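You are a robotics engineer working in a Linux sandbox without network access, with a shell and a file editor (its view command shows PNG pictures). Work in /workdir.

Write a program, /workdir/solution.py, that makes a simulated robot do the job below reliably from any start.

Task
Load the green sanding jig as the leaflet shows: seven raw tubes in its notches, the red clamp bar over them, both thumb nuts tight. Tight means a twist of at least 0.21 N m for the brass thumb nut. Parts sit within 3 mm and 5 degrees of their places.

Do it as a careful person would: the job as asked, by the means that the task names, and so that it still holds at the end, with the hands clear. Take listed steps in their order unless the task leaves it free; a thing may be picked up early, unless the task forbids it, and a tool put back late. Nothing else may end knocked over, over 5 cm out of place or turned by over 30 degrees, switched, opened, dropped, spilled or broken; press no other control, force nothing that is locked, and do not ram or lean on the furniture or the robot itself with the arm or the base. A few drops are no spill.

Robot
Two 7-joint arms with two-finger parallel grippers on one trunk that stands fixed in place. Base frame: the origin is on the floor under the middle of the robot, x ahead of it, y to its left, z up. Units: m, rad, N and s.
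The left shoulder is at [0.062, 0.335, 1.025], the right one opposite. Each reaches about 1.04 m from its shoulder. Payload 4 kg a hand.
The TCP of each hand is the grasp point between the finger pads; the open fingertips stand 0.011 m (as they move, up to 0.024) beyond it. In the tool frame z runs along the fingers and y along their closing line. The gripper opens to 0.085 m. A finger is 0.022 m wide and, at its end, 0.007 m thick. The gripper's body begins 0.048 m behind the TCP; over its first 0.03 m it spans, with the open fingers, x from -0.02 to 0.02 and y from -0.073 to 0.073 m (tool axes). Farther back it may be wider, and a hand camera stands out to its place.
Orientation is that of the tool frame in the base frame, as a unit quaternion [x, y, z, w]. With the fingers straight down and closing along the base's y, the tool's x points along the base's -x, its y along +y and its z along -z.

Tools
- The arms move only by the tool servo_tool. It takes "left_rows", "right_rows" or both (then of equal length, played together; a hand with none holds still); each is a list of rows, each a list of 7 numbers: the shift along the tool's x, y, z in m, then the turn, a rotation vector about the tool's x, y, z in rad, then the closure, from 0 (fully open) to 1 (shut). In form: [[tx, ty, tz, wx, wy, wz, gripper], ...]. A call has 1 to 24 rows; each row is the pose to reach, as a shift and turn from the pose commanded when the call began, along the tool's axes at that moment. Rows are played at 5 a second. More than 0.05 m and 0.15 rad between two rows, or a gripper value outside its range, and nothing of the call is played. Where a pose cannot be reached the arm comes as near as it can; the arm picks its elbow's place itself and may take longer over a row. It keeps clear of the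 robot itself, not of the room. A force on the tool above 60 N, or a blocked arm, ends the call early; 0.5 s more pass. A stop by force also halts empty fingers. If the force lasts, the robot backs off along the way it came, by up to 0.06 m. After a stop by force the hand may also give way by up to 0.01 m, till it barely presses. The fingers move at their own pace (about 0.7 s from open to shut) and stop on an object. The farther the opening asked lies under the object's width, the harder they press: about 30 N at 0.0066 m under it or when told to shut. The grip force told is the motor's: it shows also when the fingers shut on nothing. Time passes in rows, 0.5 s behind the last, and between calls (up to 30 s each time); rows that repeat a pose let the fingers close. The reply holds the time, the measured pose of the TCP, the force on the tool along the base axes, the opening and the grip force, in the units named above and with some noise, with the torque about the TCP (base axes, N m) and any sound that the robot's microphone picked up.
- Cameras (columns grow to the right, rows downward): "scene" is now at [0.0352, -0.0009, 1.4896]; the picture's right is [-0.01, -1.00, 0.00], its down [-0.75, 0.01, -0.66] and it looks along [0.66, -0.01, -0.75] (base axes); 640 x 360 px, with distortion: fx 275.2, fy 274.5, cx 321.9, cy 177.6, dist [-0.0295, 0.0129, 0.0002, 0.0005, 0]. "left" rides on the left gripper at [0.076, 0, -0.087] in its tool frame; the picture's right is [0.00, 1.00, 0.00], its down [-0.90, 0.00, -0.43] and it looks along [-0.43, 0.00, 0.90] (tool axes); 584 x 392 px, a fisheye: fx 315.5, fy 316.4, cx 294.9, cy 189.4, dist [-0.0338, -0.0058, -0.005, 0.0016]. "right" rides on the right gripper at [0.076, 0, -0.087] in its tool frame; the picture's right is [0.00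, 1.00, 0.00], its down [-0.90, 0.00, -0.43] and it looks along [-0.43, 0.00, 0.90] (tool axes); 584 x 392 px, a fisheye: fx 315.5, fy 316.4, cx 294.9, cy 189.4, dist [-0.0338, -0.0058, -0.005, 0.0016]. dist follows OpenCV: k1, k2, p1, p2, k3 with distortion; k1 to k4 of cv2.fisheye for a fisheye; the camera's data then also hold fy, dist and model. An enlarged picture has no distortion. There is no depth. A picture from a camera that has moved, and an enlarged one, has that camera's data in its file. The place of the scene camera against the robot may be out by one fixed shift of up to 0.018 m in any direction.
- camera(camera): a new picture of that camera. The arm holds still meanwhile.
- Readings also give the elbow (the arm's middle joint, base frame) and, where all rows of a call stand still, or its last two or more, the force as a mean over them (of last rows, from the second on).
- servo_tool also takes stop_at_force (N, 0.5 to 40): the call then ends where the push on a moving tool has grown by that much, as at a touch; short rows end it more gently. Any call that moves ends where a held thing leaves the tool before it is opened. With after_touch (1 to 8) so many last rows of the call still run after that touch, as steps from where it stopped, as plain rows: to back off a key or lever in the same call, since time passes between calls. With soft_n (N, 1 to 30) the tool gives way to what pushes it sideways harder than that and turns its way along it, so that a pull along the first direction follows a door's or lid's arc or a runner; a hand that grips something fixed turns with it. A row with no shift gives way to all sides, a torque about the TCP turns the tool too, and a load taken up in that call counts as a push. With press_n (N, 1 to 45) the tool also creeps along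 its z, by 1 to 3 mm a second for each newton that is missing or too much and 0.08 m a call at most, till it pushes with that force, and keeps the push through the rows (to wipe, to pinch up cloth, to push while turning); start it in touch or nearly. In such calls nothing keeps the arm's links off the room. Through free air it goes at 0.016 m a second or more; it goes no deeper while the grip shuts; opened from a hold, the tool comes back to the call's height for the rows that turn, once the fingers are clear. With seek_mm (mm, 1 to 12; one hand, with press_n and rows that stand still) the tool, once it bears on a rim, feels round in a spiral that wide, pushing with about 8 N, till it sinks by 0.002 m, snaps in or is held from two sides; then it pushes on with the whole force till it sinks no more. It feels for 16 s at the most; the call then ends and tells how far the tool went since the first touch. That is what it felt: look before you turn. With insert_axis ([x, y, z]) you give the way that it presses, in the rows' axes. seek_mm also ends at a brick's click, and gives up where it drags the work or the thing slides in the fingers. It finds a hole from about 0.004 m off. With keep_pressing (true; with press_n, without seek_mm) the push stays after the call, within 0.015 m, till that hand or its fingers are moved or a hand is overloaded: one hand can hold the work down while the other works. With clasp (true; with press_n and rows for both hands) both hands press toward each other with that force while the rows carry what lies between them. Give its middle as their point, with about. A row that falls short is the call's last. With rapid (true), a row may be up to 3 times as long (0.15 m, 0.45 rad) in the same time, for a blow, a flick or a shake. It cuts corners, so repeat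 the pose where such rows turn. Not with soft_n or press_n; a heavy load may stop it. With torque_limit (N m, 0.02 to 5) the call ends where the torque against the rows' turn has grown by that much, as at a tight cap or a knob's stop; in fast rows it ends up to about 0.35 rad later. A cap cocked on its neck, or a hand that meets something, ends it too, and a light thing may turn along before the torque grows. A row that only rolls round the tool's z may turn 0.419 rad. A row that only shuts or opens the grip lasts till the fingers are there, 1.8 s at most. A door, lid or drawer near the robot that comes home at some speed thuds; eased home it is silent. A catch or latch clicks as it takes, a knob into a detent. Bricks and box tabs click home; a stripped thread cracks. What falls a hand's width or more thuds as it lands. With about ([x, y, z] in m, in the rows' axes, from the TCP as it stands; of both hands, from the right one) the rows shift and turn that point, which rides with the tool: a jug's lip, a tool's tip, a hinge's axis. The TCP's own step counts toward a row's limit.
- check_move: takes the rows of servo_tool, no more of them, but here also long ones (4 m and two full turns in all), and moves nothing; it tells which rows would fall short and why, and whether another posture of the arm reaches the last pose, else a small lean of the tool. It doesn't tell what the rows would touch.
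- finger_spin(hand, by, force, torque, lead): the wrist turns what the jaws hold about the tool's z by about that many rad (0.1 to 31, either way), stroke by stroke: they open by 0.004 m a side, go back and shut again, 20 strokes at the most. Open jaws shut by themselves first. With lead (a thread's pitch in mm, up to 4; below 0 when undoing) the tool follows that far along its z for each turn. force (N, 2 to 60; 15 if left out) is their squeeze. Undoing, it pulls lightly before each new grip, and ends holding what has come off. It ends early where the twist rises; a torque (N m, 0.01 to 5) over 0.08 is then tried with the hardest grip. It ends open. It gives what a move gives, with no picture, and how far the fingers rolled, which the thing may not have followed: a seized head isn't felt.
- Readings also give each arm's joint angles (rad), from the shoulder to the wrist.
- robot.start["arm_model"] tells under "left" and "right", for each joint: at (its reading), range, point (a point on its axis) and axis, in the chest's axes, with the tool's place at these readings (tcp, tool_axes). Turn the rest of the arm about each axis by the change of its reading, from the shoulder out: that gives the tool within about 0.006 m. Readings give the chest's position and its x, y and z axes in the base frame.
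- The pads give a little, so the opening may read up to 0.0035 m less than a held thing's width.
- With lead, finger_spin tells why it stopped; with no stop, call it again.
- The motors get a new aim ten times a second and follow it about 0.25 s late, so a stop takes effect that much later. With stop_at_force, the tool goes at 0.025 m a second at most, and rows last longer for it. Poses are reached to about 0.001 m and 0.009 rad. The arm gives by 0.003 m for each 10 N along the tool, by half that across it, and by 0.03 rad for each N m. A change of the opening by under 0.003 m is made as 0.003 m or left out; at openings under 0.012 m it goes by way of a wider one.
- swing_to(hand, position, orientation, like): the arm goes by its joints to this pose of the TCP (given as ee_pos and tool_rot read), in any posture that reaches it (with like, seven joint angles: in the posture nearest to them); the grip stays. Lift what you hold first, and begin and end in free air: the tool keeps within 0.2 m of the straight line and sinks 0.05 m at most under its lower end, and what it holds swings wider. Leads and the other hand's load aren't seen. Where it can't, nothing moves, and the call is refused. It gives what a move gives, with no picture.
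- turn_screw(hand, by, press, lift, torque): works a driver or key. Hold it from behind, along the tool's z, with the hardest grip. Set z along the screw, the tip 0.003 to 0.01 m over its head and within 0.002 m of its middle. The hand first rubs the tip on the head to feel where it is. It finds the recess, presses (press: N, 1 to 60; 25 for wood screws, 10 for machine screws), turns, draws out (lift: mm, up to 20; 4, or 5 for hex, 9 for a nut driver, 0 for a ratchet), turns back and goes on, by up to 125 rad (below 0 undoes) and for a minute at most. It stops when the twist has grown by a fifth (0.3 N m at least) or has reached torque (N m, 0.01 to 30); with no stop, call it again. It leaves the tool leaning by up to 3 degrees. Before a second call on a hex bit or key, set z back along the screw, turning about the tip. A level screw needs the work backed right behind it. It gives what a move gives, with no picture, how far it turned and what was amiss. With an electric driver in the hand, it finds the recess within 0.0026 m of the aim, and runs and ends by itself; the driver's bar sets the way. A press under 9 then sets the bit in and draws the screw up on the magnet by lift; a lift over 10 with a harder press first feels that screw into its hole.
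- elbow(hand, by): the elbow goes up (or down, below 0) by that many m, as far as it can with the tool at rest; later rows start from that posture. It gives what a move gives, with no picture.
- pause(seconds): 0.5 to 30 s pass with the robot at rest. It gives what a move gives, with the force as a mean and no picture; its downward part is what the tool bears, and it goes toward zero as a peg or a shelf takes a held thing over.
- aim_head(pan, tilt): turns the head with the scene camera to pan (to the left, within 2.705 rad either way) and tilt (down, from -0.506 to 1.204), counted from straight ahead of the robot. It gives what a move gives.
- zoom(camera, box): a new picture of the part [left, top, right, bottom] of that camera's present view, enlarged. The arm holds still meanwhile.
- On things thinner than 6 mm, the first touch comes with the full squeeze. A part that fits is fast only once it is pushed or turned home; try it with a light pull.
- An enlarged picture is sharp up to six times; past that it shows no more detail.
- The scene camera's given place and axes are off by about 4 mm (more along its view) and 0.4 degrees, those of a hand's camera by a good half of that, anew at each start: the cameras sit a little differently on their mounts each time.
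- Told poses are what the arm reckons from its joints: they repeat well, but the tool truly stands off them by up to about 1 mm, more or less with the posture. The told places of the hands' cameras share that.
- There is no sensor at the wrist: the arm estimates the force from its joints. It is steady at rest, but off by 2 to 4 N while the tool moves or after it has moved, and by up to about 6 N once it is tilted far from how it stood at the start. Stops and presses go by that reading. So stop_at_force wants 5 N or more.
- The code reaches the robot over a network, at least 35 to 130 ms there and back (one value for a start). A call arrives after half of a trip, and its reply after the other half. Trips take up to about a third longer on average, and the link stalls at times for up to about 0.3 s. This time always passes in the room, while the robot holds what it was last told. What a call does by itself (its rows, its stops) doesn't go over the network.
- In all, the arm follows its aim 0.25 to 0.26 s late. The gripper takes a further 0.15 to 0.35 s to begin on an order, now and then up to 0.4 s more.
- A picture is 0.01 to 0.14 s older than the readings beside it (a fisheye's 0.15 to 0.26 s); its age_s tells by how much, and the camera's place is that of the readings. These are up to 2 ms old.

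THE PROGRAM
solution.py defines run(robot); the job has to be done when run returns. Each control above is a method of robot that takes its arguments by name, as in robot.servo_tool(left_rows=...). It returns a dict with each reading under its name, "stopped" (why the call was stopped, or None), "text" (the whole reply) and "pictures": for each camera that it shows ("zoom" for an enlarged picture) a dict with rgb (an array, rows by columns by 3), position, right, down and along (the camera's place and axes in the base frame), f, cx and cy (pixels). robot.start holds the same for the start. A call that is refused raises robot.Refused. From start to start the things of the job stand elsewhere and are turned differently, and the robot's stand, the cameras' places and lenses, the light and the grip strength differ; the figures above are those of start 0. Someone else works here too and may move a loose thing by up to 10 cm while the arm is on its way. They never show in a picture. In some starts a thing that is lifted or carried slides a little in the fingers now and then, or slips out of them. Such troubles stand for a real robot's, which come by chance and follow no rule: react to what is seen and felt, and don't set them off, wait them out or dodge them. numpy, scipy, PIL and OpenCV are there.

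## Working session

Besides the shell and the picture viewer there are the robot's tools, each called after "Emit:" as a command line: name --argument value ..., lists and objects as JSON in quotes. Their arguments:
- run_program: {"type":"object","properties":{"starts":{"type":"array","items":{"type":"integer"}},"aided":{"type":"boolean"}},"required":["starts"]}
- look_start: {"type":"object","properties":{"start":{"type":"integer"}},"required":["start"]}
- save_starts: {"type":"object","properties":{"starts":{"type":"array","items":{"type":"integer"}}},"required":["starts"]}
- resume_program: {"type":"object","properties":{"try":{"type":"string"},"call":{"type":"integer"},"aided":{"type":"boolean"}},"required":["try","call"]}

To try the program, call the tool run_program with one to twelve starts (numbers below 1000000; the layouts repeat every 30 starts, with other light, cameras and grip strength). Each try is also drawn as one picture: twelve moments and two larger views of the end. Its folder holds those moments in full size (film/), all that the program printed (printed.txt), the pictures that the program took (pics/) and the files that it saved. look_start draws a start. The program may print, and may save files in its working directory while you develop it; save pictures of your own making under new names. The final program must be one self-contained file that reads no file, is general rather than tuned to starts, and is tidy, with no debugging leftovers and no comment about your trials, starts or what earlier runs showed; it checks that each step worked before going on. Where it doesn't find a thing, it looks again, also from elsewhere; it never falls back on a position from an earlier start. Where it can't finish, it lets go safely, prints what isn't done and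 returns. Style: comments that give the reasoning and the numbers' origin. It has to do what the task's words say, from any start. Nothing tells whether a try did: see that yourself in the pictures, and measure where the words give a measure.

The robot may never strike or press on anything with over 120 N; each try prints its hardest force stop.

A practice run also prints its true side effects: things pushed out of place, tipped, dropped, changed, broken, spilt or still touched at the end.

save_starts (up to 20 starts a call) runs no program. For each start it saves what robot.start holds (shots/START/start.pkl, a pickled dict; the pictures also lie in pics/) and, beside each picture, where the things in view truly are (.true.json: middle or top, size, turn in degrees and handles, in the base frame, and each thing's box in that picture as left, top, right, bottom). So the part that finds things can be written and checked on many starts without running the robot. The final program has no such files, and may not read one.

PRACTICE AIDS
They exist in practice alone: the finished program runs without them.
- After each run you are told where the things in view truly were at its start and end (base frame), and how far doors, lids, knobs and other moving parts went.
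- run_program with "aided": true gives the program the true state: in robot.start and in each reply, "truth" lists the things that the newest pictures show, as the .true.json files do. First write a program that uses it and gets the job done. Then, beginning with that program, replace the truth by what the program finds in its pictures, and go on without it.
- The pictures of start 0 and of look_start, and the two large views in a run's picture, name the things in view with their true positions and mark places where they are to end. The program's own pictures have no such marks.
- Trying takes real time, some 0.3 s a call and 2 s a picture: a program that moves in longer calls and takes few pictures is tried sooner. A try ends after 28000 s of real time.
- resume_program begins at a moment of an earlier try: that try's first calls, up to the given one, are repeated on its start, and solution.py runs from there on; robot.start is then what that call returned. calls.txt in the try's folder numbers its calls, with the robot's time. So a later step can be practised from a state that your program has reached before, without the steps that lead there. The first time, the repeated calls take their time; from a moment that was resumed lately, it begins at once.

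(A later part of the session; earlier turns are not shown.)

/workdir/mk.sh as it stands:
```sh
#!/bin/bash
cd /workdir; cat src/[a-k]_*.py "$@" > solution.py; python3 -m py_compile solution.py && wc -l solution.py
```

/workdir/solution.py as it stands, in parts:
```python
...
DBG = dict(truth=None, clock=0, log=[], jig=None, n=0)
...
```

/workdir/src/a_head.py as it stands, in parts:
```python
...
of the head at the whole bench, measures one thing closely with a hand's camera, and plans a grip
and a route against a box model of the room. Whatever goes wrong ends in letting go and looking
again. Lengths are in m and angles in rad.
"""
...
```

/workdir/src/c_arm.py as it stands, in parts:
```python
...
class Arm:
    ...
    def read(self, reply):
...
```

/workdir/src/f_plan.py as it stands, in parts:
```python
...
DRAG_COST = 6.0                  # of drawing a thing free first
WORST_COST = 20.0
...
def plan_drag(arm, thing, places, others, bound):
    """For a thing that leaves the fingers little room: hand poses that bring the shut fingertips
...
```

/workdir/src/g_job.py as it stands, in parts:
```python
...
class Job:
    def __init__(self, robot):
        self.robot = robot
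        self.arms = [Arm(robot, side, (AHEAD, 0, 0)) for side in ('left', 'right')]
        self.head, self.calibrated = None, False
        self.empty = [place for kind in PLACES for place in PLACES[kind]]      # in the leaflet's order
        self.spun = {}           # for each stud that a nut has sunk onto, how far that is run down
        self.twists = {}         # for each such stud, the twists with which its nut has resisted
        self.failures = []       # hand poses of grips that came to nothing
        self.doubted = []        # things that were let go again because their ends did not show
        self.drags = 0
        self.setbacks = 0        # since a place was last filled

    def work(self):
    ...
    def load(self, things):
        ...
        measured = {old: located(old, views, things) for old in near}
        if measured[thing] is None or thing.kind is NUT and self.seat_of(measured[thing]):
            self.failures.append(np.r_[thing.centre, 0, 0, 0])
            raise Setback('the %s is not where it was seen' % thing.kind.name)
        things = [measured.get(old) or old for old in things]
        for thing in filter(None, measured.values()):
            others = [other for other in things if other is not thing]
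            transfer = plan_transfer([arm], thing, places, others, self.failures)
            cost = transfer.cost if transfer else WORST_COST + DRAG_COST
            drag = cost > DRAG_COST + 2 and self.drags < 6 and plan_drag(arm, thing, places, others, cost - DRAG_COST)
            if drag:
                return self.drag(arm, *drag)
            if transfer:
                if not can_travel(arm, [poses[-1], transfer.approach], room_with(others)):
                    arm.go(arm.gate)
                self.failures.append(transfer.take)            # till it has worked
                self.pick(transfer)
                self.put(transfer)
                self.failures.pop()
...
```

```bash
cd /workdir && python3 - <<'EOF'
p='src/g_job.py'; s=open(p).read()
s=s.replace("""        self.drags = 0
        self.setbacks = 0        # since a place was last filled
""","""        self.setbacks = self.drags = 0         # both since a place was last filled
""")
s=s.replace("""            self.setbacks = 0
        self.empty = empty""","""            self.setbacks = self.drags = 0
        self.empty = empty""")
s=s.replace("""            cost = transfer.cost if transfer else WORST_COST + DRAG_COST
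            drag = cost > DRAG_COST + 2 and self.drags < 6 and plan_drag(arm, thing, places, others, cost - DRAG_COST)
""","""            # Each further drag has to gain more, or a tube would be drawn on to the bench's edge.
            bound = transfer.cost - DRAG_COST * (1 + self.drags) if transfer else WORST_COST
            drag = bound > 2 and self.drags < 4 and plan_drag(arm, thing, places, others, bound)
""")
open(p,'w').write(s)
p='src/a_head.py'; s=open(p).read()
s=s.replace("""and a route against a box model of the room. Whatever goes wrong ends in letting go and looking
again. Lengths are in m and angles in rad.""","""and a route against a box model of the room. A thing that leaves the fingers too little room is
first drawn free or laid aside. Whatever goes wrong ends in setting down what is held and looking
again. Lengths are in m and angles in rad.""")
open(p,'w').write(s)
EOF
./mk.sh src/z_debug.py && grep -n "drags" src/g_job.py
```

```text
1472 solution.py
31:        self.setbacks = self.drags = 0         # both since a place was last filled
114:            self.setbacks = self.drags = 0
170:            bound = transfer.cost - DRAG_COST * (1 + self.drags) if transfer else WORST_COST
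171:            drag = bound > 2 and self.drags < 4 and plan_drag(arm, thing, places, others, bound)
207:        self.drags += 1
```

Emit:
run_program --starts '[323,324,329,301,306,311,316,318,327,312,321,326]' --aided true

```text
start 323: the program ran to its end; ended at 1271 s after 687 calls; force stops 0; side effects: none; picture: runs/030_start323/film.png
truly, at the start (base frame, m): raw tube middle [0.672, -0.375, 0.762], turned -1.0 degrees; raw tube middle [0.672, -0.344, 0.762], turned -1.0 degrees; raw tube middle [0.673, -0.313, 0.762], turned -1.0 degrees; raw tube middle [0.674, -0.282, 0.762], turned -1.0 degrees; raw tube middle [0.674, -0.251, 0.762], turned -1.0 degrees; raw tube middle [0.77, -0.017, 0.756], turned -91.0 degrees; raw tube middle [0.635, 0.069, 0.757], turned 120.0 degrees; red clamp bar middle [0.637, 0.172, 0.746], turned -4.0 degrees; brass thumb nut middle [0.662, 0.263, 0.748], turned 133.0 degrees; brass thumb nut middle [0.837, 0.239, 0.748], turned -22.0 degrees; long wooden cradle middle [0.674, -0.282, 0.751], turned -1.0 degrees; leaflet middle [0.919, -0.022, 0.885], turned -90.0 degrees
truly, at the end (base frame, m): raw tube middle [0.685, -0.106, 0.768], turned 0.0 degrees; raw tube middle [0.685, -0.078, 0.768], turned 0.0 degrees; raw tube middle [0.686, -0.049, 0.768], turned 0.0 degrees; raw tube middle [0.685, -0.021, 0.768], turned 0.0 degrees; raw tube middle [0.685, 0.006, 0.768], turned 0.0 degrees; raw tube middle [0.684, 0.062, 0.768], turned 0.0 degrees; raw tube middle [0.685, 0.034, 0.768], turned 0.0 degrees; red clamp bar middle [0.575, -0.022, 0.78], turned -90.0 degrees; brass thumb nut middle [0.575, 0.091, 0.794], turned 113.0 degrees; brass thumb nut middle [0.575, -0.135, 0.794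], turned -47.0 degrees; long wooden cradle middle [0.674, -0.283, 0.751], turned -1.0 degrees
Looking again: stopped in row 3 (right hand): the held thing left the tool
Done: the jig is loaded and both nuts are tight.

start 324: the program ran to its end; ended at 1106 s after 582 calls; force stops 0; side effects: none; picture: runs/030_start324/film.png
truly, at the start (base frame, m): raw tube middle [0.662, -0.438, 0.762], turned -2.0 degrees; raw tube middle [0.663, -0.407, 0.762], turned -2.0 degrees; raw tube middle [0.664, -0.376, 0.762], turned -2.0 degrees; raw tube middle [0.666, -0.345, 0.762], turned -2.0 degrees; raw tube middle [0.667, -0.314, 0.762], turned -2.0 degrees; raw tube middle [0.668, -0.283, 0.762], turned -2.0 degrees; raw tube middle [0.682, -0.221, 0.746], turned 2.0 degrees; red clamp bar middle [0.647, 0.094, 0.746], turned 1.0 degrees; brass thumb nut middle [0.728, 0.222, 0.748], turned 67.0 degrees; brass thumb nut middle [0.833, 0.17, 0.748], turned -2.0 degrees; long wooden cradle middle [0.666, -0.345, 0.751], turned -2.0 degrees
truly, at the end (base frame, m): raw tube middle [0.685, -0.128, 0.768], turned 0.0 degrees; raw tube middle [0.685, -0.099, 0.768], turned 0.0 degrees; raw tube middle [0.685, -0.072, 0.768], turned 0.0 degrees; raw tube middle [0.685, -0.044, 0.768], turned 0.0 degrees; raw tube middle [0.686, -0.016, 0.768], turned 0.0 degrees; raw tube middle [0.686, 0.012, 0.768], turned 0.0 degrees; raw tube middle [0.686, -0.156, 0.768], turned 0.0 degrees; red clamp bar middle [0.575, -0.072, 0.78], turned -90.0 degrees; brass thumb nut middle [0.575, -0.185, 0.794], turned 71.0 degrees; brass thumb nut middle [0.575, 0.041, 0.794], turned -21.0 degrees; long wooden cradle middle [0.666, -0.346, 0.751], turned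 -2.0 degrees
Looking again: the fingers do not hold the tube
Done: the jig is loaded and both nuts are tight.

start 329: the program ran to its end; ended at 1163 s after 585 calls; force stops 0; side effects: none; picture: runs/030_start329/film.png
truly, at the start (base frame, m): raw tube middle [0.671, -0.228, 0.762], turned 1.0 degrees; raw tube middle [0.647, -0.019, 0.746], turned 1.0 degrees; raw tube middle [0.67, -0.166, 0.762], turned 1.0 degrees; raw tube middle [0.669, -0.135, 0.762], turned 1.0 degrees; raw tube middle [0.669, -0.104, 0.762], turned 1.0 degrees; raw tube middle [0.668, -0.073, 0.762], turned 1.0 degrees; raw tube middle [0.627, 0.182, 0.759], turned -102.0 degrees; red clamp bar middle [0.675, 0.308, 0.746], turned -2.0 degrees; brass thumb nut middle [0.644, 0.401, 0.748], turned -141.0 degrees; brass thumb nut middle [0.731, 0.422, 0.748], turned 173.0 degrees; long wooden cradle middle [0.669, -0.135, 0.751], turned 1.0 degrees
truly, at the end (base frame, m): raw tube middle [0.685, 0.129, 0.768], turned 0.0 degrees; raw tube middle [0.685, 0.044, 0.768], turned 0.0 degrees; raw tube middle [0.684, 0.072, 0.768], turned 0.0 degrees; raw tube middle [0.685, 0.101, 0.768], turned 0.0 degrees; raw tube middle [0.685, 0.157, 0.768], turned 0.0 degrees; raw tube middle [0.685, 0.184, 0.768], turned 0.0 degrees; raw tube middle [0.686, 0.213, 0.768], turned 0.0 degrees; red clamp bar middle [0.575, 0.128, 0.78], turned -90.0 degrees; brass thumb nut middle [0.575, 0.241, 0.794], turned -139.0 degrees; brass thumb nut middle [0.575, 0.015, 0.794], turned -167.0 degrees
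Done: the jig is loaded and both nuts are tight.

start 301: the program ran to its end; ended at 1287 s after 699 calls; force stops 0; side effects: none; picture: runs/030_start301/film.png
truly, at the start (base frame, m): raw tube middle [0.661, -0.327, 0.762], turned -3.0 degrees; raw tube middle [0.663, -0.296, 0.762], turned -3.0 degrees; raw tube middle [0.664, -0.265, 0.762], turned -3.0 degrees; raw tube middle [0.665, -0.234, 0.762], turned -3.0 degrees; raw tube middle [0.61, 0.1, 0.758], turned -96.0 degrees; raw tube middle [0.668, -0.172, 0.762], turned -3.0 degrees; raw tube middle [0.669, -0.141, 0.762], turned -3.0 degrees; red clamp bar middle [0.66, 0.195, 0.746], turned -179.0 degrees; brass thumb nut middle [0.593, 0.355, 0.748], turned 20.0 degrees; brass thumb nut middle [0.528, 0.277, 0.748], turned 109.0 degrees; long wooden cradle middle [0.665, -0.234, 0.751], turned -3.0 degrees
truly, at the end (base frame, m): raw tube middle [0.684, -0.056, 0.768], turned 0.0 degrees; raw tube middle [0.684, -0.028, 0.768], turned 0.0 degrees; raw tube middle [0.685, 0.001, 0.768], turned 0.0 degrees; raw tube middle [0.685, 0.028, 0.768], turned 0.0 degrees; raw tube middle [0.686, 0.112, 0.768], turned 0.0 degrees; raw tube middle [0.685, 0.056, 0.768], turned 0.0 degrees; raw tube middle [0.685, 0.084, 0.768], turned 0.0 degrees; red clamp bar middle [0.575, 0.027, 0.78], turned 90.0 degrees; brass thumb nut middle [0.575, -0.085, 0.794], turned -170.0 degrees; brass thumb nut middle [0.575, 0.141, 0.794], turned 83.0 degrees; long wooden cradle middle [0.665, -0.234, 0.751], turned -2.0 degrees
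Done: the jig is loaded and both nuts are tight.

start 306: the program ran to its end; ended at 1109 s after 569 calls; force stops 0; side effects: none; picture: runs/030_start306/film.png
truly, at the start (base frame, m): raw tube middle [0.685, -0.323, 0.762], turned 0.0 degrees; raw tube middle [0.685, -0.292, 0.762], turned 0.0 degrees; raw tube middle [0.685, -0.261, 0.762], turned 0.0 degrees; raw tube middle [0.685, -0.23, 0.762], turned 0.0 degrees; raw tube middle [0.712, -0.356, 0.746], turned 178.0 degrees; raw tube middle [0.685, -0.168, 0.762], turned 0.0 degrees; raw tube middle [0.634, 0.07, 0.759], turned -103.0 degrees; red clamp bar middle [0.614, 0.227, 0.746], turned 27.0 degrees; brass thumb nut middle [0.785, 0.244, 0.748], turned -134.0 degrees; brass thumb nut middle [0.578, 0.331, 0.748], turned 83.0 degrees; long wooden cradle middle [0.685, -0.23, 0.751], turned 0.0 degrees
truly, at the end (base frame, m): raw tube middle [0.686, -0.028, 0.768], turned 0.0 degrees; raw tube middle [0.685, 0.001, 0.768], turned 0.0 degrees; raw tube middle [0.685, 0.028, 0.768], turned 0.0 degrees; raw tube middle [0.684, 0.056, 0.768], turned 0.0 degrees; raw tube middle [0.686, -0.056, 0.768], turned 180.0 degrees; raw tube middle [0.685, 0.084, 0.768], turned 0.0 degrees; raw tube middle [0.685, 0.112, 0.768], turned 0.0 degrees; red clamp bar middle [0.576, 0.028, 0.78], turned -90.0 degrees; brass thumb nut middle [0.575, 0.141, 0.794], turned -159.0 degrees; brass thumb nut middle [0.575, -0.085, 0.794], turned -22.0 degrees; long wooden cradle middle [0.685, -0.23, 0.751], turned 0.0 degrees
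Done: the jig is loaded and both nuts are tight.

start 311: the program ran to its end; ended at 1092 s after 575 calls; force stops 0; side effects: none; picture: runs/030_start311/film.png
truly, at the start (base frame, m): raw tube middle [0.685, -0.273, 0.762], turned 0.0 degrees; raw tube middle [0.685, -0.242, 0.762], turned 0.0 degrees; raw tube middle [0.685, -0.211, 0.762], turned 0.0 degrees; raw tube middle [0.645, -0.149, 0.762], turned 180.0 degrees; raw tube middle [0.733, 0.164, 0.758], turned -74.0 degrees; raw tube middle [0.685, -0.118, 0.762], turned 0.0 degrees; raw tube middle [0.685, -0.087, 0.762], turned 0.0 degrees; red clamp bar middle [0.618, 0.262, 0.746], turned -17.0 degrees; brass thumb nut middle [0.562, 0.348, 0.748], turned -9.0 degrees; brass thumb nut middle [0.721, 0.352, 0.748], turned 100.0 degrees; long wooden cradle middle [0.685, -0.18, 0.751], turned 0.0 degrees
truly, at the end (base frame, m): raw tube middle [0.685, 0.022, 0.768], turned 0.0 degrees; raw tube middle [0.686, 0.05, 0.768], turned 0.0 degrees; raw tube middle [0.684, 0.079, 0.768], turned 0.0 degrees; raw tube middle [0.685, -0.006, 0.768], turned -180.0 degrees; raw tube middle [0.686, 0.163, 0.768], turned 0.0 degrees; raw tube middle [0.684, 0.107, 0.768], turned 0.0 degrees; raw tube middle [0.685, 0.135, 0.768], turned 0.0 degrees; red clamp bar middle [0.575, 0.078, 0.78], turned -90.0 degrees; brass thumb nut middle [0.575, 0.191, 0.794], turned -36.0 degrees; brass thumb nut middle [0.575, -0.035, 0.794], turned 90.0 degrees; long wooden cradle middle [0.685, -0.18, 0.751], turned 0.0 degrees
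Looking again: the tube is not where it was seen
Done: the jig is loaded and both nuts are tight.

start 316: the program ran to its end; ended at 1172 s after 584 calls; force stops 0; side effects: none; picture: runs/030_start316/film.png
truly, at the start (base frame, m): raw tube middle [0.763, -0.307, 0.746], turned 4.0 degrees; raw tube middle [0.675, -0.251, 0.762], turned 1.0 degrees; raw tube middle [0.674, -0.22, 0.762], turned 1.0 degrees; raw tube middle [0.673, -0.189, 0.762], turned 1.0 degrees; raw tube middle [0.672, -0.158, 0.762], turned 1.0 degrees; raw tube middle [0.672, -0.127, 0.762], turned 1.0 degrees; raw tube middle [0.671, -0.096, 0.762], turned 1.0 degrees; red clamp bar middle [0.629, 0.291, 0.746], turned -3.0 degrees; brass thumb nut middle [0.664, 0.349, 0.748], turned 99.0 degrees; brass thumb nut middle [0.544, 0.376, 0.748], turned 58.0 degrees; long wooden cradle middle [0.673, -0.189, 0.751], turned 1.0 degrees
truly, at the end (base frame, m): raw tube middle [0.685, -0.006, 0.768], turned 0.0 degrees; raw tube middle [0.684, 0.022, 0.768], turned 0.0 degrees; raw tube middle [0.685, 0.051, 0.768], turned 0.0 degrees; raw tube middle [0.684, 0.079, 0.768], turned 0.0 degrees; raw tube middle [0.685, 0.106, 0.768], turned 0.0 degrees; raw tube middle [0.684, 0.134, 0.768], turned 0.0 degrees; raw tube middle [0.685, 0.162, 0.768], turned 0.0 degrees; red clamp bar middle [0.575, 0.077, 0.78], turned -90.0 degrees; brass thumb nut middle [0.575, 0.191, 0.794], turned 53.0 degrees; brass thumb nut middle [0.575, -0.035, 0.795], turned -15.0 degrees; long wooden cradle middle [0.673, -0.189, 0.751], turned 1.0 degrees
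Looking again: stopped in row 7 (left hand): the held thing left the tool
Done: the jig is loaded and both nuts are tight.

start 318: the program ran to its end; ended at 1117 s after 583 calls; force stops 0; side effects: none; picture: runs/030_start318/film.png
truly, at the start (base frame, m): raw tube middle [0.686, -0.33, 0.762], turned 2.0 degrees; raw tube middle [0.685, -0.299, 0.762], turned 2.0 degrees; raw tube middle [0.684, -0.268, 0.762], turned 2.0 degrees; raw tube middle [0.682, -0.237, 0.762], turned 2.0 degrees; raw tube middle [0.681, -0.206, 0.762], turned 2.0 degrees; raw tube middle [0.65, 0.098, 0.757], turned -46.0 degrees; raw tube middle [0.636, -0.147, 0.762], turned -177.0 degrees; red clamp bar middle [0.651, 0.199, 0.746], turned 1.0 degrees; brass thumb nut middle [0.693, 0.255, 0.748], turned -115.0 degrees; brass thumb nut middle [0.608, 0.252, 0.748], turned 122.0 degrees; long wooden cradle middle [0.682, -0.237, 0.751], turned 2.0 degrees
truly, at the end (base frame, m): raw tube middle [0.685, -0.056, 0.768], turned 0.0 degrees; raw tube middle [0.686, -0.029, 0.768], turned 0.0 degrees; raw tube middle [0.685, 0.001, 0.768], turned 0.0 degrees; raw tube middle [0.685, 0.028, 0.768], turned 0.0 degrees; raw tube middle [0.685, 0.056, 0.768], turned 0.0 degrees; raw tube middle [0.686, 0.112, 0.768], turned 0.0 degrees; raw tube middle [0.684, 0.084, 0.768], turned 180.0 degrees; red clamp bar middle [0.575, 0.028, 0.78], turned -90.0 degrees; brass thumb nut middle [0.575, -0.085, 0.794], turned -115.0 degrees; brass thumb nut middle [0.575, 0.141, 0.794], turned 101.0 degrees; long wooden cradle middle [0.682, -0.237, 0.751], turned 2.0 degrees
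Looking again: the bar may have shifted
Done: the jig is loaded and both nuts are tight.

start 327: the program ran to its end; ended at 1115 s after 568 calls; force stops 0; side effects: none; picture: runs/030_start327/film.png
truly, at the start (base frame, m): raw tube middle [0.685, -0.323, 0.762], turned 0.0 degrees; raw tube middle [0.738, -0.359, 0.746], turned -1.0 degrees; raw tube middle [0.685, -0.261, 0.762], turned 0.0 degrees; raw tube middle [0.685, -0.23, 0.762], turned 0.0 degrees; raw tube middle [0.685, -0.199, 0.762], turned 0.0 degrees; raw tube middle [0.685, -0.168, 0.762], turned 0.0 degrees; raw tube middle [0.685, -0.137, 0.762], turned 0.0 degrees; red clamp bar middle [0.662, 0.331, 0.746], turned 8.0 degrees; brass thumb nut middle [0.76, 0.223, 0.748], turned 35.0 degrees; brass thumb nut middle [0.574, 0.221, 0.748], turned -84.0 degrees; long wooden cradle middle [0.685, -0.23, 0.751], turned 0.0 degrees
truly, at the end (base frame, m): raw tube middle [0.685, 0.113, 0.768], turned 0.0 degrees; raw tube middle [0.686, -0.056, 0.768], turned 0.0 degrees; raw tube middle [0.685, -0.028, 0.768], turned 0.0 degrees; raw tube middle [0.686, 0.001, 0.768], turned 0.0 degrees; raw tube middle [0.686, 0.029, 0.768], turned 0.0 degrees; raw tube middle [0.685, 0.057, 0.768], turned 0.0 degrees; raw tube middle [0.685, 0.085, 0.768], turned 0.0 degrees; red clamp bar middle [0.575, 0.028, 0.78], turned -90.0 degrees; brass thumb nut middle [0.575, -0.085, 0.794], turned 31.0 degrees; brass thumb nut middle [0.575, 0.141, 0.794], turned -84.0 degrees; long wooden cradle middle [0.685, -0.23, 0.751], turned 0.0 degrees
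Done: the jig is loaded and both nuts are tight.

start 312: the program ran to its end; ended at 1127 s after 567 calls; force stops 0; side effects: none; picture: runs/030_start312/film.png
truly, at the start (base frame, m): raw tube middle [0.676, -0.236, 0.762], turned 2.0 degrees; raw tube middle [0.675, -0.205, 0.762], turned 2.0 degrees; raw tube middle [0.674, -0.174, 0.762], turned 2.0 degrees; raw tube middle [0.672, -0.143, 0.762], turned 2.0 degrees; raw tube middle [0.671, -0.112, 0.762], turned 2.0 degrees; raw tube middle [0.67, -0.081, 0.762], turned 2.0 degrees; raw tube middle [0.739, 0.18, 0.759], turned -60.0 degrees; red clamp bar middle [0.757, 0.311, 0.746], turned 0.0 degrees; brass thumb nut middle [0.649, 0.425, 0.748], turned -64.0 degrees; brass thumb nut middle [0.835, 0.371, 0.748], turned 141.0 degrees; long wooden cradle middle [0.672, -0.143, 0.751], turned 2.0 degrees
truly, at the end (base frame, m): raw tube middle [0.736, 0.044, 0.768], turned 0.0 degrees; raw tube middle [0.734, 0.072, 0.768], turned 0.0 degrees; raw tube middle [0.735, 0.101, 0.768], turned 0.0 degrees; raw tube middle [0.734, 0.128, 0.768], turned 0.0 degrees; raw tube middle [0.734, 0.156, 0.768], turned 0.0 degrees; raw tube middle [0.734, 0.184, 0.768], turned 0.0 degrees; raw tube middle [0.736, 0.213, 0.768], turned 0.0 degrees; red clamp bar middle [0.626, 0.127, 0.78], turned -90.0 degrees; brass thumb nut middle [0.625, 0.015, 0.794], turned -145.0 degrees; brass thumb nut middle [0.625, 0.241, 0.794], turned 140.0 degrees; long wooden cradle middle [0.672, -0.143, 0.751], turned 2.0 degrees
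Done: the jig is loaded and both nuts are tight.

start 321: the program ran to its end; ended at 1134 s after 585 calls; force stops 0; side effects: none; picture: runs/030_start321/film.png
truly, at the start (base frame, m): raw tube middle [0.685, -0.373, 0.762], turned 0.0 degrees; raw tube middle [0.685, -0.342, 0.762], turned 0.0 degrees; raw tube middle [0.685, -0.311, 0.762], turned 0.0 degrees; raw tube middle [0.685, -0.28, 0.762], turned 0.0 degrees; raw tube middle [0.617, 0.005, 0.757], turned 85.0 degrees; raw tube middle [0.685, -0.218, 0.762], turned 0.0 degrees; raw tube middle [0.715, -0.019, 0.756], turned 79.0 degrees; red clamp bar middle [0.675, 0.158, 0.746], turned -2.0 degrees; brass thumb nut middle [0.571, 0.249, 0.748], turned -78.0 degrees; brass thumb nut middle [0.699, 0.219, 0.748], turned -117.0 degrees
truly, at the end (base frame, m): raw tube middle [0.684, -0.05, 0.768], turned 0.0 degrees; raw tube middle [0.685, -0.022, 0.768], turned 0.0 degrees; raw tube middle [0.685, 0.006, 0.768], turned 0.0 degrees; raw tube middle [0.684, 0.034, 0.768], turned 0.0 degrees; raw tube middle [0.685, -0.106, 0.768], turned 0.0 degrees; raw tube middle [0.685, -0.079, 0.768], turned 0.0 degrees; raw tube middle [0.684, 0.063, 0.768], turned 0.0 degrees; red clamp bar middle [0.575, -0.023, 0.78], turned -90.0 degrees; brass thumb nut middle [0.575, 0.091, 0.794], turned -97.0 degrees; brass thumb nut middle [0.575, -0.135, 0.794], turned -120.0 degrees; long wooden cradle middle [0.685, -0.28, 0.751], turned 0.0 degrees
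Done: the jig is loaded and both nuts are tight.

start 326: the program ran to its end; ended at 1132 s after 566 calls; force stops 0; side effects: none; picture: runs/030_start326/film.png
truly, at the start (base frame, m): raw tube middle [0.708, -0.231, 0.762], turned -4.0 degrees; raw tube middle [0.711, -0.2, 0.762], turned -4.0 degrees; raw tube middle [0.713, -0.169, 0.762], turned -4.0 degrees; raw tube middle [0.715, -0.138, 0.762], turned -4.0 degrees; raw tube middle [0.718, -0.107, 0.762], turned -4.0 degrees; raw tube middle [0.643, 0.242, 0.756], turned -56.0 degrees; raw tube middle [0.722, -0.045, 0.762], turned -4.0 degrees; red clamp bar middle [0.721, 0.341, 0.746], turned -2.0 degrees; brass thumb nut middle [0.78, 0.404, 0.748], turned -61.0 degrees; brass thumb nut middle [0.663, 0.422, 0.748], turned -29.0 degrees; long wooden cradle middle [0.715, -0.138, 0.751], turned -4.0 degrees
truly, at the end (base frame, m): raw tube middle [0.736, 0.044, 0.768], turned 0.0 degrees; raw tube middle [0.736, 0.072, 0.768], turned 0.0 degrees; raw tube middle [0.735, 0.101, 0.768], turned 0.0 degrees; raw tube middle [0.735, 0.128, 0.768], turned 0.0 degrees; raw tube middle [0.735, 0.157, 0.768], turned 0.0 degrees; raw tube middle [0.735, 0.213, 0.768], turned 0.0 degrees; raw tube middle [0.735, 0.184, 0.768], turned 0.0 degrees; red clamp bar middle [0.625, 0.128, 0.78], turned -90.0 degrees; brass thumb nut middle [0.625, 0.241, 0.794], turned -62.0 degrees; brass thumb nut middle [0.625, 0.015, 0.794], turned 4.0 degrees
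Done: the jig is loaded and both nuts are tight.
```

```bash
cd /workdir && cat lg.sh; cat sm.sh; for s in 316 301; do echo == $s; grep -E "stroke|nutx|spin" runs/030_start$s/log.txt | cut -c1-150; done
```

```text
#!/bin/bash
# compact view of a run's log
sed -e 's/stopped: stopped in row/stop/; s/ (\(left\|right\) hand): the force on the.*//; s/  */ /g; s/\[ /[/g; s/expected-true/e/' "$@" | cut -c1-190
#!/bin/bash
for d in $(ls -dv runs/$1_start*); do echo "== ${d#*start} $(head -1 $d/log.txt | tr -s ' ')"; ./lg.sh $d/log.txt | grep "MOVED\|SLIDE\|Looking\|NOEND\|Not\|sound" | grep -v "MOVED nut\[-110"; done
== 316
   nutx [-5.1 -1.7] False
   nutx [-1.6  0.4] False
   nutx [-5.1 -1.7] False
      [245] spin 16.057 None
      [246] spin 12.566 None
      [247] spin 5.376 None
      [253] spin 15.882 None
      [254] spin 12.566 None
      [255] spin 5.55 None
   [290] stroke left 0.13  
   [322] stroke right 0.08  
   [354] stroke left 0.08  
   [386] stroke right 0.21  nut z55 y135 bar z41 y-90 nut z55 y15
   [418] stroke left 0.16  nut z54 y66 bar z41 y-90 nut z55 y15
   [450] stroke right 0.37  nut z54 y66 bar z41 y-90 nut z55 y14
   [482] stroke left 0.30  nut z54 y53 bar z41 y-90 nut z55 y14
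   [514] stroke right 0.39  nut z54 y53 bar z41 y-90 nut z55 y12
   [546] stroke left 0.55  nut z54 y53 bar z41 y-90 nut z55 y12
   [578] stroke right 0.50  nut z54 y53 bar z40 y-90 nut z55 y-15
   nutx [-1.4  0.4] True
   nutx [-5.1 -1.7] True
== 301
   nutx [-1.2 -0.4] False
   nutx [-1.2 -0.3] False
   nutx [-1.6  0.5] False
      [232] spin 16.057 None
      [233] spin 15.533 None
      [234] spin 2.409 None
      [240] spin 15.882 None
      [241] spin 12.566 None
      [242] spin 5.55 None
   [277] stroke left 0.04  nut z55 y-132 bar z40 y90 nut z55 y12
   [309] stroke right -0.04  nut z55 y-132 bar z40 y90 nut z55 y-56
   [341] stroke left 0.14  nut z55 y159 bar z40 y90 nut z55 y-56
   [373] stroke right 0.01  nut z55 y159 bar z40 y90 nut z55 y-124
   [405] stroke left 0.09  nut z54 y90 bar z40 y90 nut z55 y-124
   [437] stroke right 0.14  nut z54 y90 bar z40 y90 nut z54 y-164
   [469] stroke left 0.34  nut z54 y87 bar z40 y90 nut z54 y-164
   [501] stroke right 0.33  nut z54 y87 bar z40 y90 nut z54 y-166
   [533] stroke left 0.11  nut z54 y85 bar z40 y90 nut z54 y-166
   [565] stroke right 0.40  nut z54 y86 bar z40 y90 nut z54 y-168
   [597] stroke left 0.20  nut z54 y84 bar z40 y90 nut z54 y-168
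   [629] stroke right 0.25  nut z54 y84 bar z40 y90 nut z54 y-169
   [661] stroke left 0.30  nut z54 y83 bar z40 y90 nut z54 y-169
   [693] stroke right 0.34  nut z54 y83 bar z40 y90 nut z54 y-170
   nutx [-1.5  0.4] True
   nutx [-1.3 -0.4] True
```

```bash
cd /workdir && for s in 323 316 324; do echo == $s; grep -n -B9 -A7 -E "Looking again" runs/030_start$s/log.txt | cut -c1-230; done
```

```text
== 323
14-      [73] MOVED tube[ 85.   5.  16. -91.   0.] -> tube[ 84.   5.  16. -89.   0.] hand 79 -> 75
15-[79] t 154 survey ctttttttbnn seated [] moved ['tube[ 84.   5.  16. -89.   0.]']
16-   located tube[ 84.8   5.3  16.4 -88.7   0. ] err [0.8 0.3 0.4] h6 t68 -> ('[ 0.3 -1.4  0.4] h2 t68', 'sup 0.94', 'p0')
17-   located tube[ -12.2 -166.1   22.1   -1.1    0. ] err [-0.2 -0.1  0.1] h-2 t0 -> None
18-   located bar[-47.6 194.    6.   -4.3   0. ] err [ 0.4 -0.   0. ] h-5 t0 -> None
19-   [85] right along -120 tilt 0.15 beyond 23.2 open 31 h 91 roll -0.1 -> tube[ -11.  -198.    22.    -1.1    0. ] roll 0.0 via 0
20-   end tube 0.50 -0.50 -0.19 -0.05
21-      [91] SLIDE tube [120.1  -1.   41.4   0. ] -> [102.6 -34.5  83.9   0. ] z 136
22-      [92] stopped: stopped in row 3 (right hand): the held thing left the tool; the commanded 
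23:Looking again: stopped in row 3 (right hand): the held thing left the tool
24-[97] t 189 survey ctttttttbnn seated [] moved ['tube[  13.  -57.   27. -118.    0.]']
25-   located tube[ 21.1 -60.5  16.3  65.1  -0. ] err [  8.1  -3.5 -10.7] h55 t126 -> ('[-0.2 -1.1 -0.9] h-5 t126', 'sup 0.89', 'p-66')
26-   located tube[ -12.4 -166.2   22.1   -1.1    0. ] err [-0.4 -0.2  0.1] h-2 t0 -> ('[-1.7 -0.4  0. ] h-1 t0', 'sup 0.65', 'p-0')
27-   [103] left along 0 tilt 0.00 beyond 17.5 open 31 h -118 roll 0.2 -> tube[ 0. 84. 28. -0.  0.] roll 0.0 via 0
28-   end tube 0.50 -0.50 0.50 -0.50
29-   [109] carried gap 12.4 expected-true [ 0.   0.  -0.3] h0 t112
30-   put expected-true [ 1.  0. -0.] h0 t113
== 316
53-   end bar 0.50 -0.50 0.50 -0.50
54-      [182] SLIDE bar [ 0.4 -0.2 19.7  0. ] -> [ 0.5 -0.3 23.   0. ] z 102
55-   [182] carried gap 24.0 expected-true [0. 0. 3.] h0 t0
56-      [184] stopped: stopped in row 11 (left hand): the force on the tool changed by as much as 
57-   put expected-true [ 0.   0.  -0.7] h0 t0
58-[190] t 360 survey cbnnttttttt seated [0.8 0.  0.  0.  0.  0.  0.  0. ] moved ['bar[-110.    0.   41.  -90.    0.]']
59-   located nut[-22.  270.2   8.    0.    0. ] err [-1.  -0.8 -0. ] h0 t0 -> ('[ 0.  -0.5  0. ] h0 t0', 'sup 0.89', 'p0')
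60-   [195] left along 0 tilt 0.00 beyond 17.5 open 46 h -0 roll 0.0 -> nut[-110.   113.    62.   -22.5    0. ] roll 0.0 via 0
61-      [200] stopped: stopped in row 7 (left hand): the held thing left the tool; the commanded p
62:Looking again: stopped in row 7 (left hand): the held thing left the tool
63-[206] t 387 survey cbnnttttttt seated [0.9 0.  0.  0.  0.  0.  0.  0. ] moved ['nut[-105.  271.    8.   90.    0.]']
64-   located nut[-109.4  268.7    8.     0.     0. ] err [-4.4 -2.3 -0. ] h0 t180 -> ('[ 0.3  0.  -4.4] h0 t180', 'sup 0.89', 'p0')
65-   located nut[-142.1  297.8    8.     0.     0. ] err [-1.1 -0.2 -0. ] h0 t0 -> ('[-0.2 -0.4 -0. ] h0 t0', 'sup 0.75', 'p0')
66-   [211] left along 0 tilt 0.00 beyond 21.5 open 46 h 0 roll 0.0 -> nut[-110.   113.    62.   -22.5    0. ] roll 0.0 via 0
67-   [216] carried gap 28.8 expected-true [ 0. -1. -4.] h0 t180
68-   put expected-true [ 0.  0. -0.] h0 t180
69-[223] t 419 survey cbnnttttttt seated [0.9 5.4 0.  0.  0.  0.  0.  0.  0. ] moved ['nut[-110.  113.   62.   64.    0.]']
== 324
38-   located tube[ -23.1 -366.7   22.1   -2.2    0. ] err [-0.1 -0.7  0.1] h-4 t0 -> ('[-0.6 -0.8  0.1] h-1 t0', 'sup 0.70', 'p0')
39-   [138] right along 0 tilt 0.00 beyond 17.5 open 31 h -2 roll 0.0 -> tube[  0. -56.  28.  -0.   0.] roll 0.0 via 0
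40-   end tube 0.31 -0.50 0.50 -0.50
41-   [143] carried gap 12.2 expected-true [ 0.  -0.   0.7] h0 t0
42-   put expected-true [ 0. -0. -0.] h0 t0
43-[151] t 262 survey ctttttttbnn seated [1.3 0.8 1.1 1.1 1.2 1. ] moved ['tube[  0. -56.  28.   0.   0.]']
44-   located tube[  -3.4 -149.7    6.3    2.    -0. ] err [-0.4 -0.7  0.3] h1 t158 -> ('[-0.9 -1.   0.3] h2 t158', 'sup 0.93', 'p-0')
45-   [156] right along 60 tilt 0.00 beyond 23.2 open 18 h 2 roll 0.0 -> tube[  0. -84.  28.  -0.   0.] roll 0.2 via 0
46-      [160] stopped: stopped in row 1 (right hand): the held thing left the tool; the commanded 
47:Looking again: the fingers do not hold the tube
48-[166] t 290 survey ctttttttbnn seated [0.6 1.2 1.  1.1 1.2 1.3] moved []
49-   located tube[  -2.8 -150.2    6.3    1.8   -0. ] err [ 0.2 -0.2  0.3] h-3 t158 -> ('[ 0.1 -0.5  0.4] h-2 t158', 'sup 0.88', 'p-0')
50-   [171] right along 60 tilt 0.00 beyond 23.2 open 18 h 2 roll 0.1 -> tube[  0. -84.  28.  -0.   0.] roll 0.2 via 0
51-   end tube 0.47 -0.50 0.50 -0.50
52-   [177] carried gap 12.2 expected-true [-1.  -0.  -1.3] h0 t165
53-   put expected-true [-1. -0. -0.] h0 t158
54-[185] t 328 survey ctttttttbnn seated [1.2 0.8 1.2 1.  1.  1.2 1.2] moved ['tube[  1. -84.  28.   0.   0.]']
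```

```bash
cd /workdir
./mk.sh && cp -r src old/src_031 && grep -c "DBG" solution.py; ./sm.sh 030 | grep -v "^$" | cut -c1-160 | head -80
```

```text
1344 solution.py
0
== 301 jig [685. 28. 740.] [ 3.1 12.3 4.3] [-0.3 0.1 -0.1] [ 0.2 -0.4 -0.9] t 71 0.9 0.87 0.89
== 306 jig [685. 28. 740.] [-5.3 17.4 6.5] [0. 0.1 0.1] [-0.3 0. 0.4] t 67 0.74 0.71 0.69
 [219] SLIDE nut [-0. -0.3 21.8 0. ] -> [-2.5 0.1 24.4 0. ] z 105
== 311 jig [685. 78. 740.] [ -1.9 -11.8 5.2] [ 0.3 0.4 -0.7] [-0. -0. 0.9] t 68 0.91 0.88 0.88
Looking again: the tube is not where it was seen
== 312 jig [735. 128. 740.] [ -7.3 -10.5 1.2] [0.4 0.7 3. ] [-0.1 -0.6 -1.7] t 65 0.89 0.83 0.83
 [181] SLIDE bar [0.4 0.6 19.9 0. ] -> [0.8 0.8 22.5 0. ] z 102
== 316 jig [685. 78. 740.] [-1.3 5.9 -2.1] [0.1 0.9 1.6] [ 0.1 0.3 -0.8] t 70 0.91 0.87 0.89
 [182] SLIDE bar [0.4 -0.2 19.7 0. ] -> [0.5 -0.3 23. 0. ] z 102
Looking again: stopped in row 7 (left hand): the held thing left the tool
== 318 jig [685. 28. 740.] [ 5.7 -8.7 -3.9] [-0.5 0. -1.8] [ 0.3 -0.1 2.2] t 66 0.92 0.89 0.9
 [176] MOVED bar[-34. 171. 6. 1. 0.] -> bar[12. 172. 6. 1. 0.] hand 105 -> 57
 NOEND bar -0.49 0.45 -0.50 -0.50
Looking again: the bar may have shifted
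== 321 jig [685. -22. 740.] [ 5. -11.6 2.7] [ 0.1 0.3 -1.1] [0.3 0.6 0.8] t 66 0.91 0.88 0.87
== 323 jig [685. -22. 740.] [ 6.1 -0.9 -5.7] [-0.1 0.5 0.4] [ 0.3 -0. -0.4] t 66 0.9 0.84 0.82
 [73] MOVED tube[85. 5. 16. -91. 0.] -> tube[84. 5. 16. -89. 0.] hand 79 -> 75
 [91] SLIDE tube [120.1 -1. 41.4 0. ] -> [102.6 -34.5 83.9 0. ] z 136
Looking again: stopped in row 3 (right hand): the held thing left the tool
== 324 jig [685. -72. 740.] [-3.4 9.4 -1.7] [ 0.2 -0.4 -0.4] [ 0.4 -0.4 1.6] t 65 0.96 0.87 0.86
Looking again: the fingers do not hold the tube
== 326 jig [735. 128. 740.] [-3.8 11.2 -2.4] [ 0.5 0.4 -1. ] [ 0.9 -1.2 -1.6] t 67 0.81 0.79 0.76
== 327 jig [685. 28. 740.] [ 7. -2.5 2.2] [ 0.1 -0.4 1.5] [-1.1 -0.2 1. ] t 68 0.94 0.88 0.86
== 329 jig [685. 128. 740.] [ 1. -8.3 -7.1] [ 0.2 -0.1 0.4] [-0.1 0.3 -0.6] t 68 0.78 0.85 0.84
 [163] MOVED tube[-38. -147. 6. 1. 0.] -> tube[-85. -147. 6. 1. 0.] hand 66 -> 32
```

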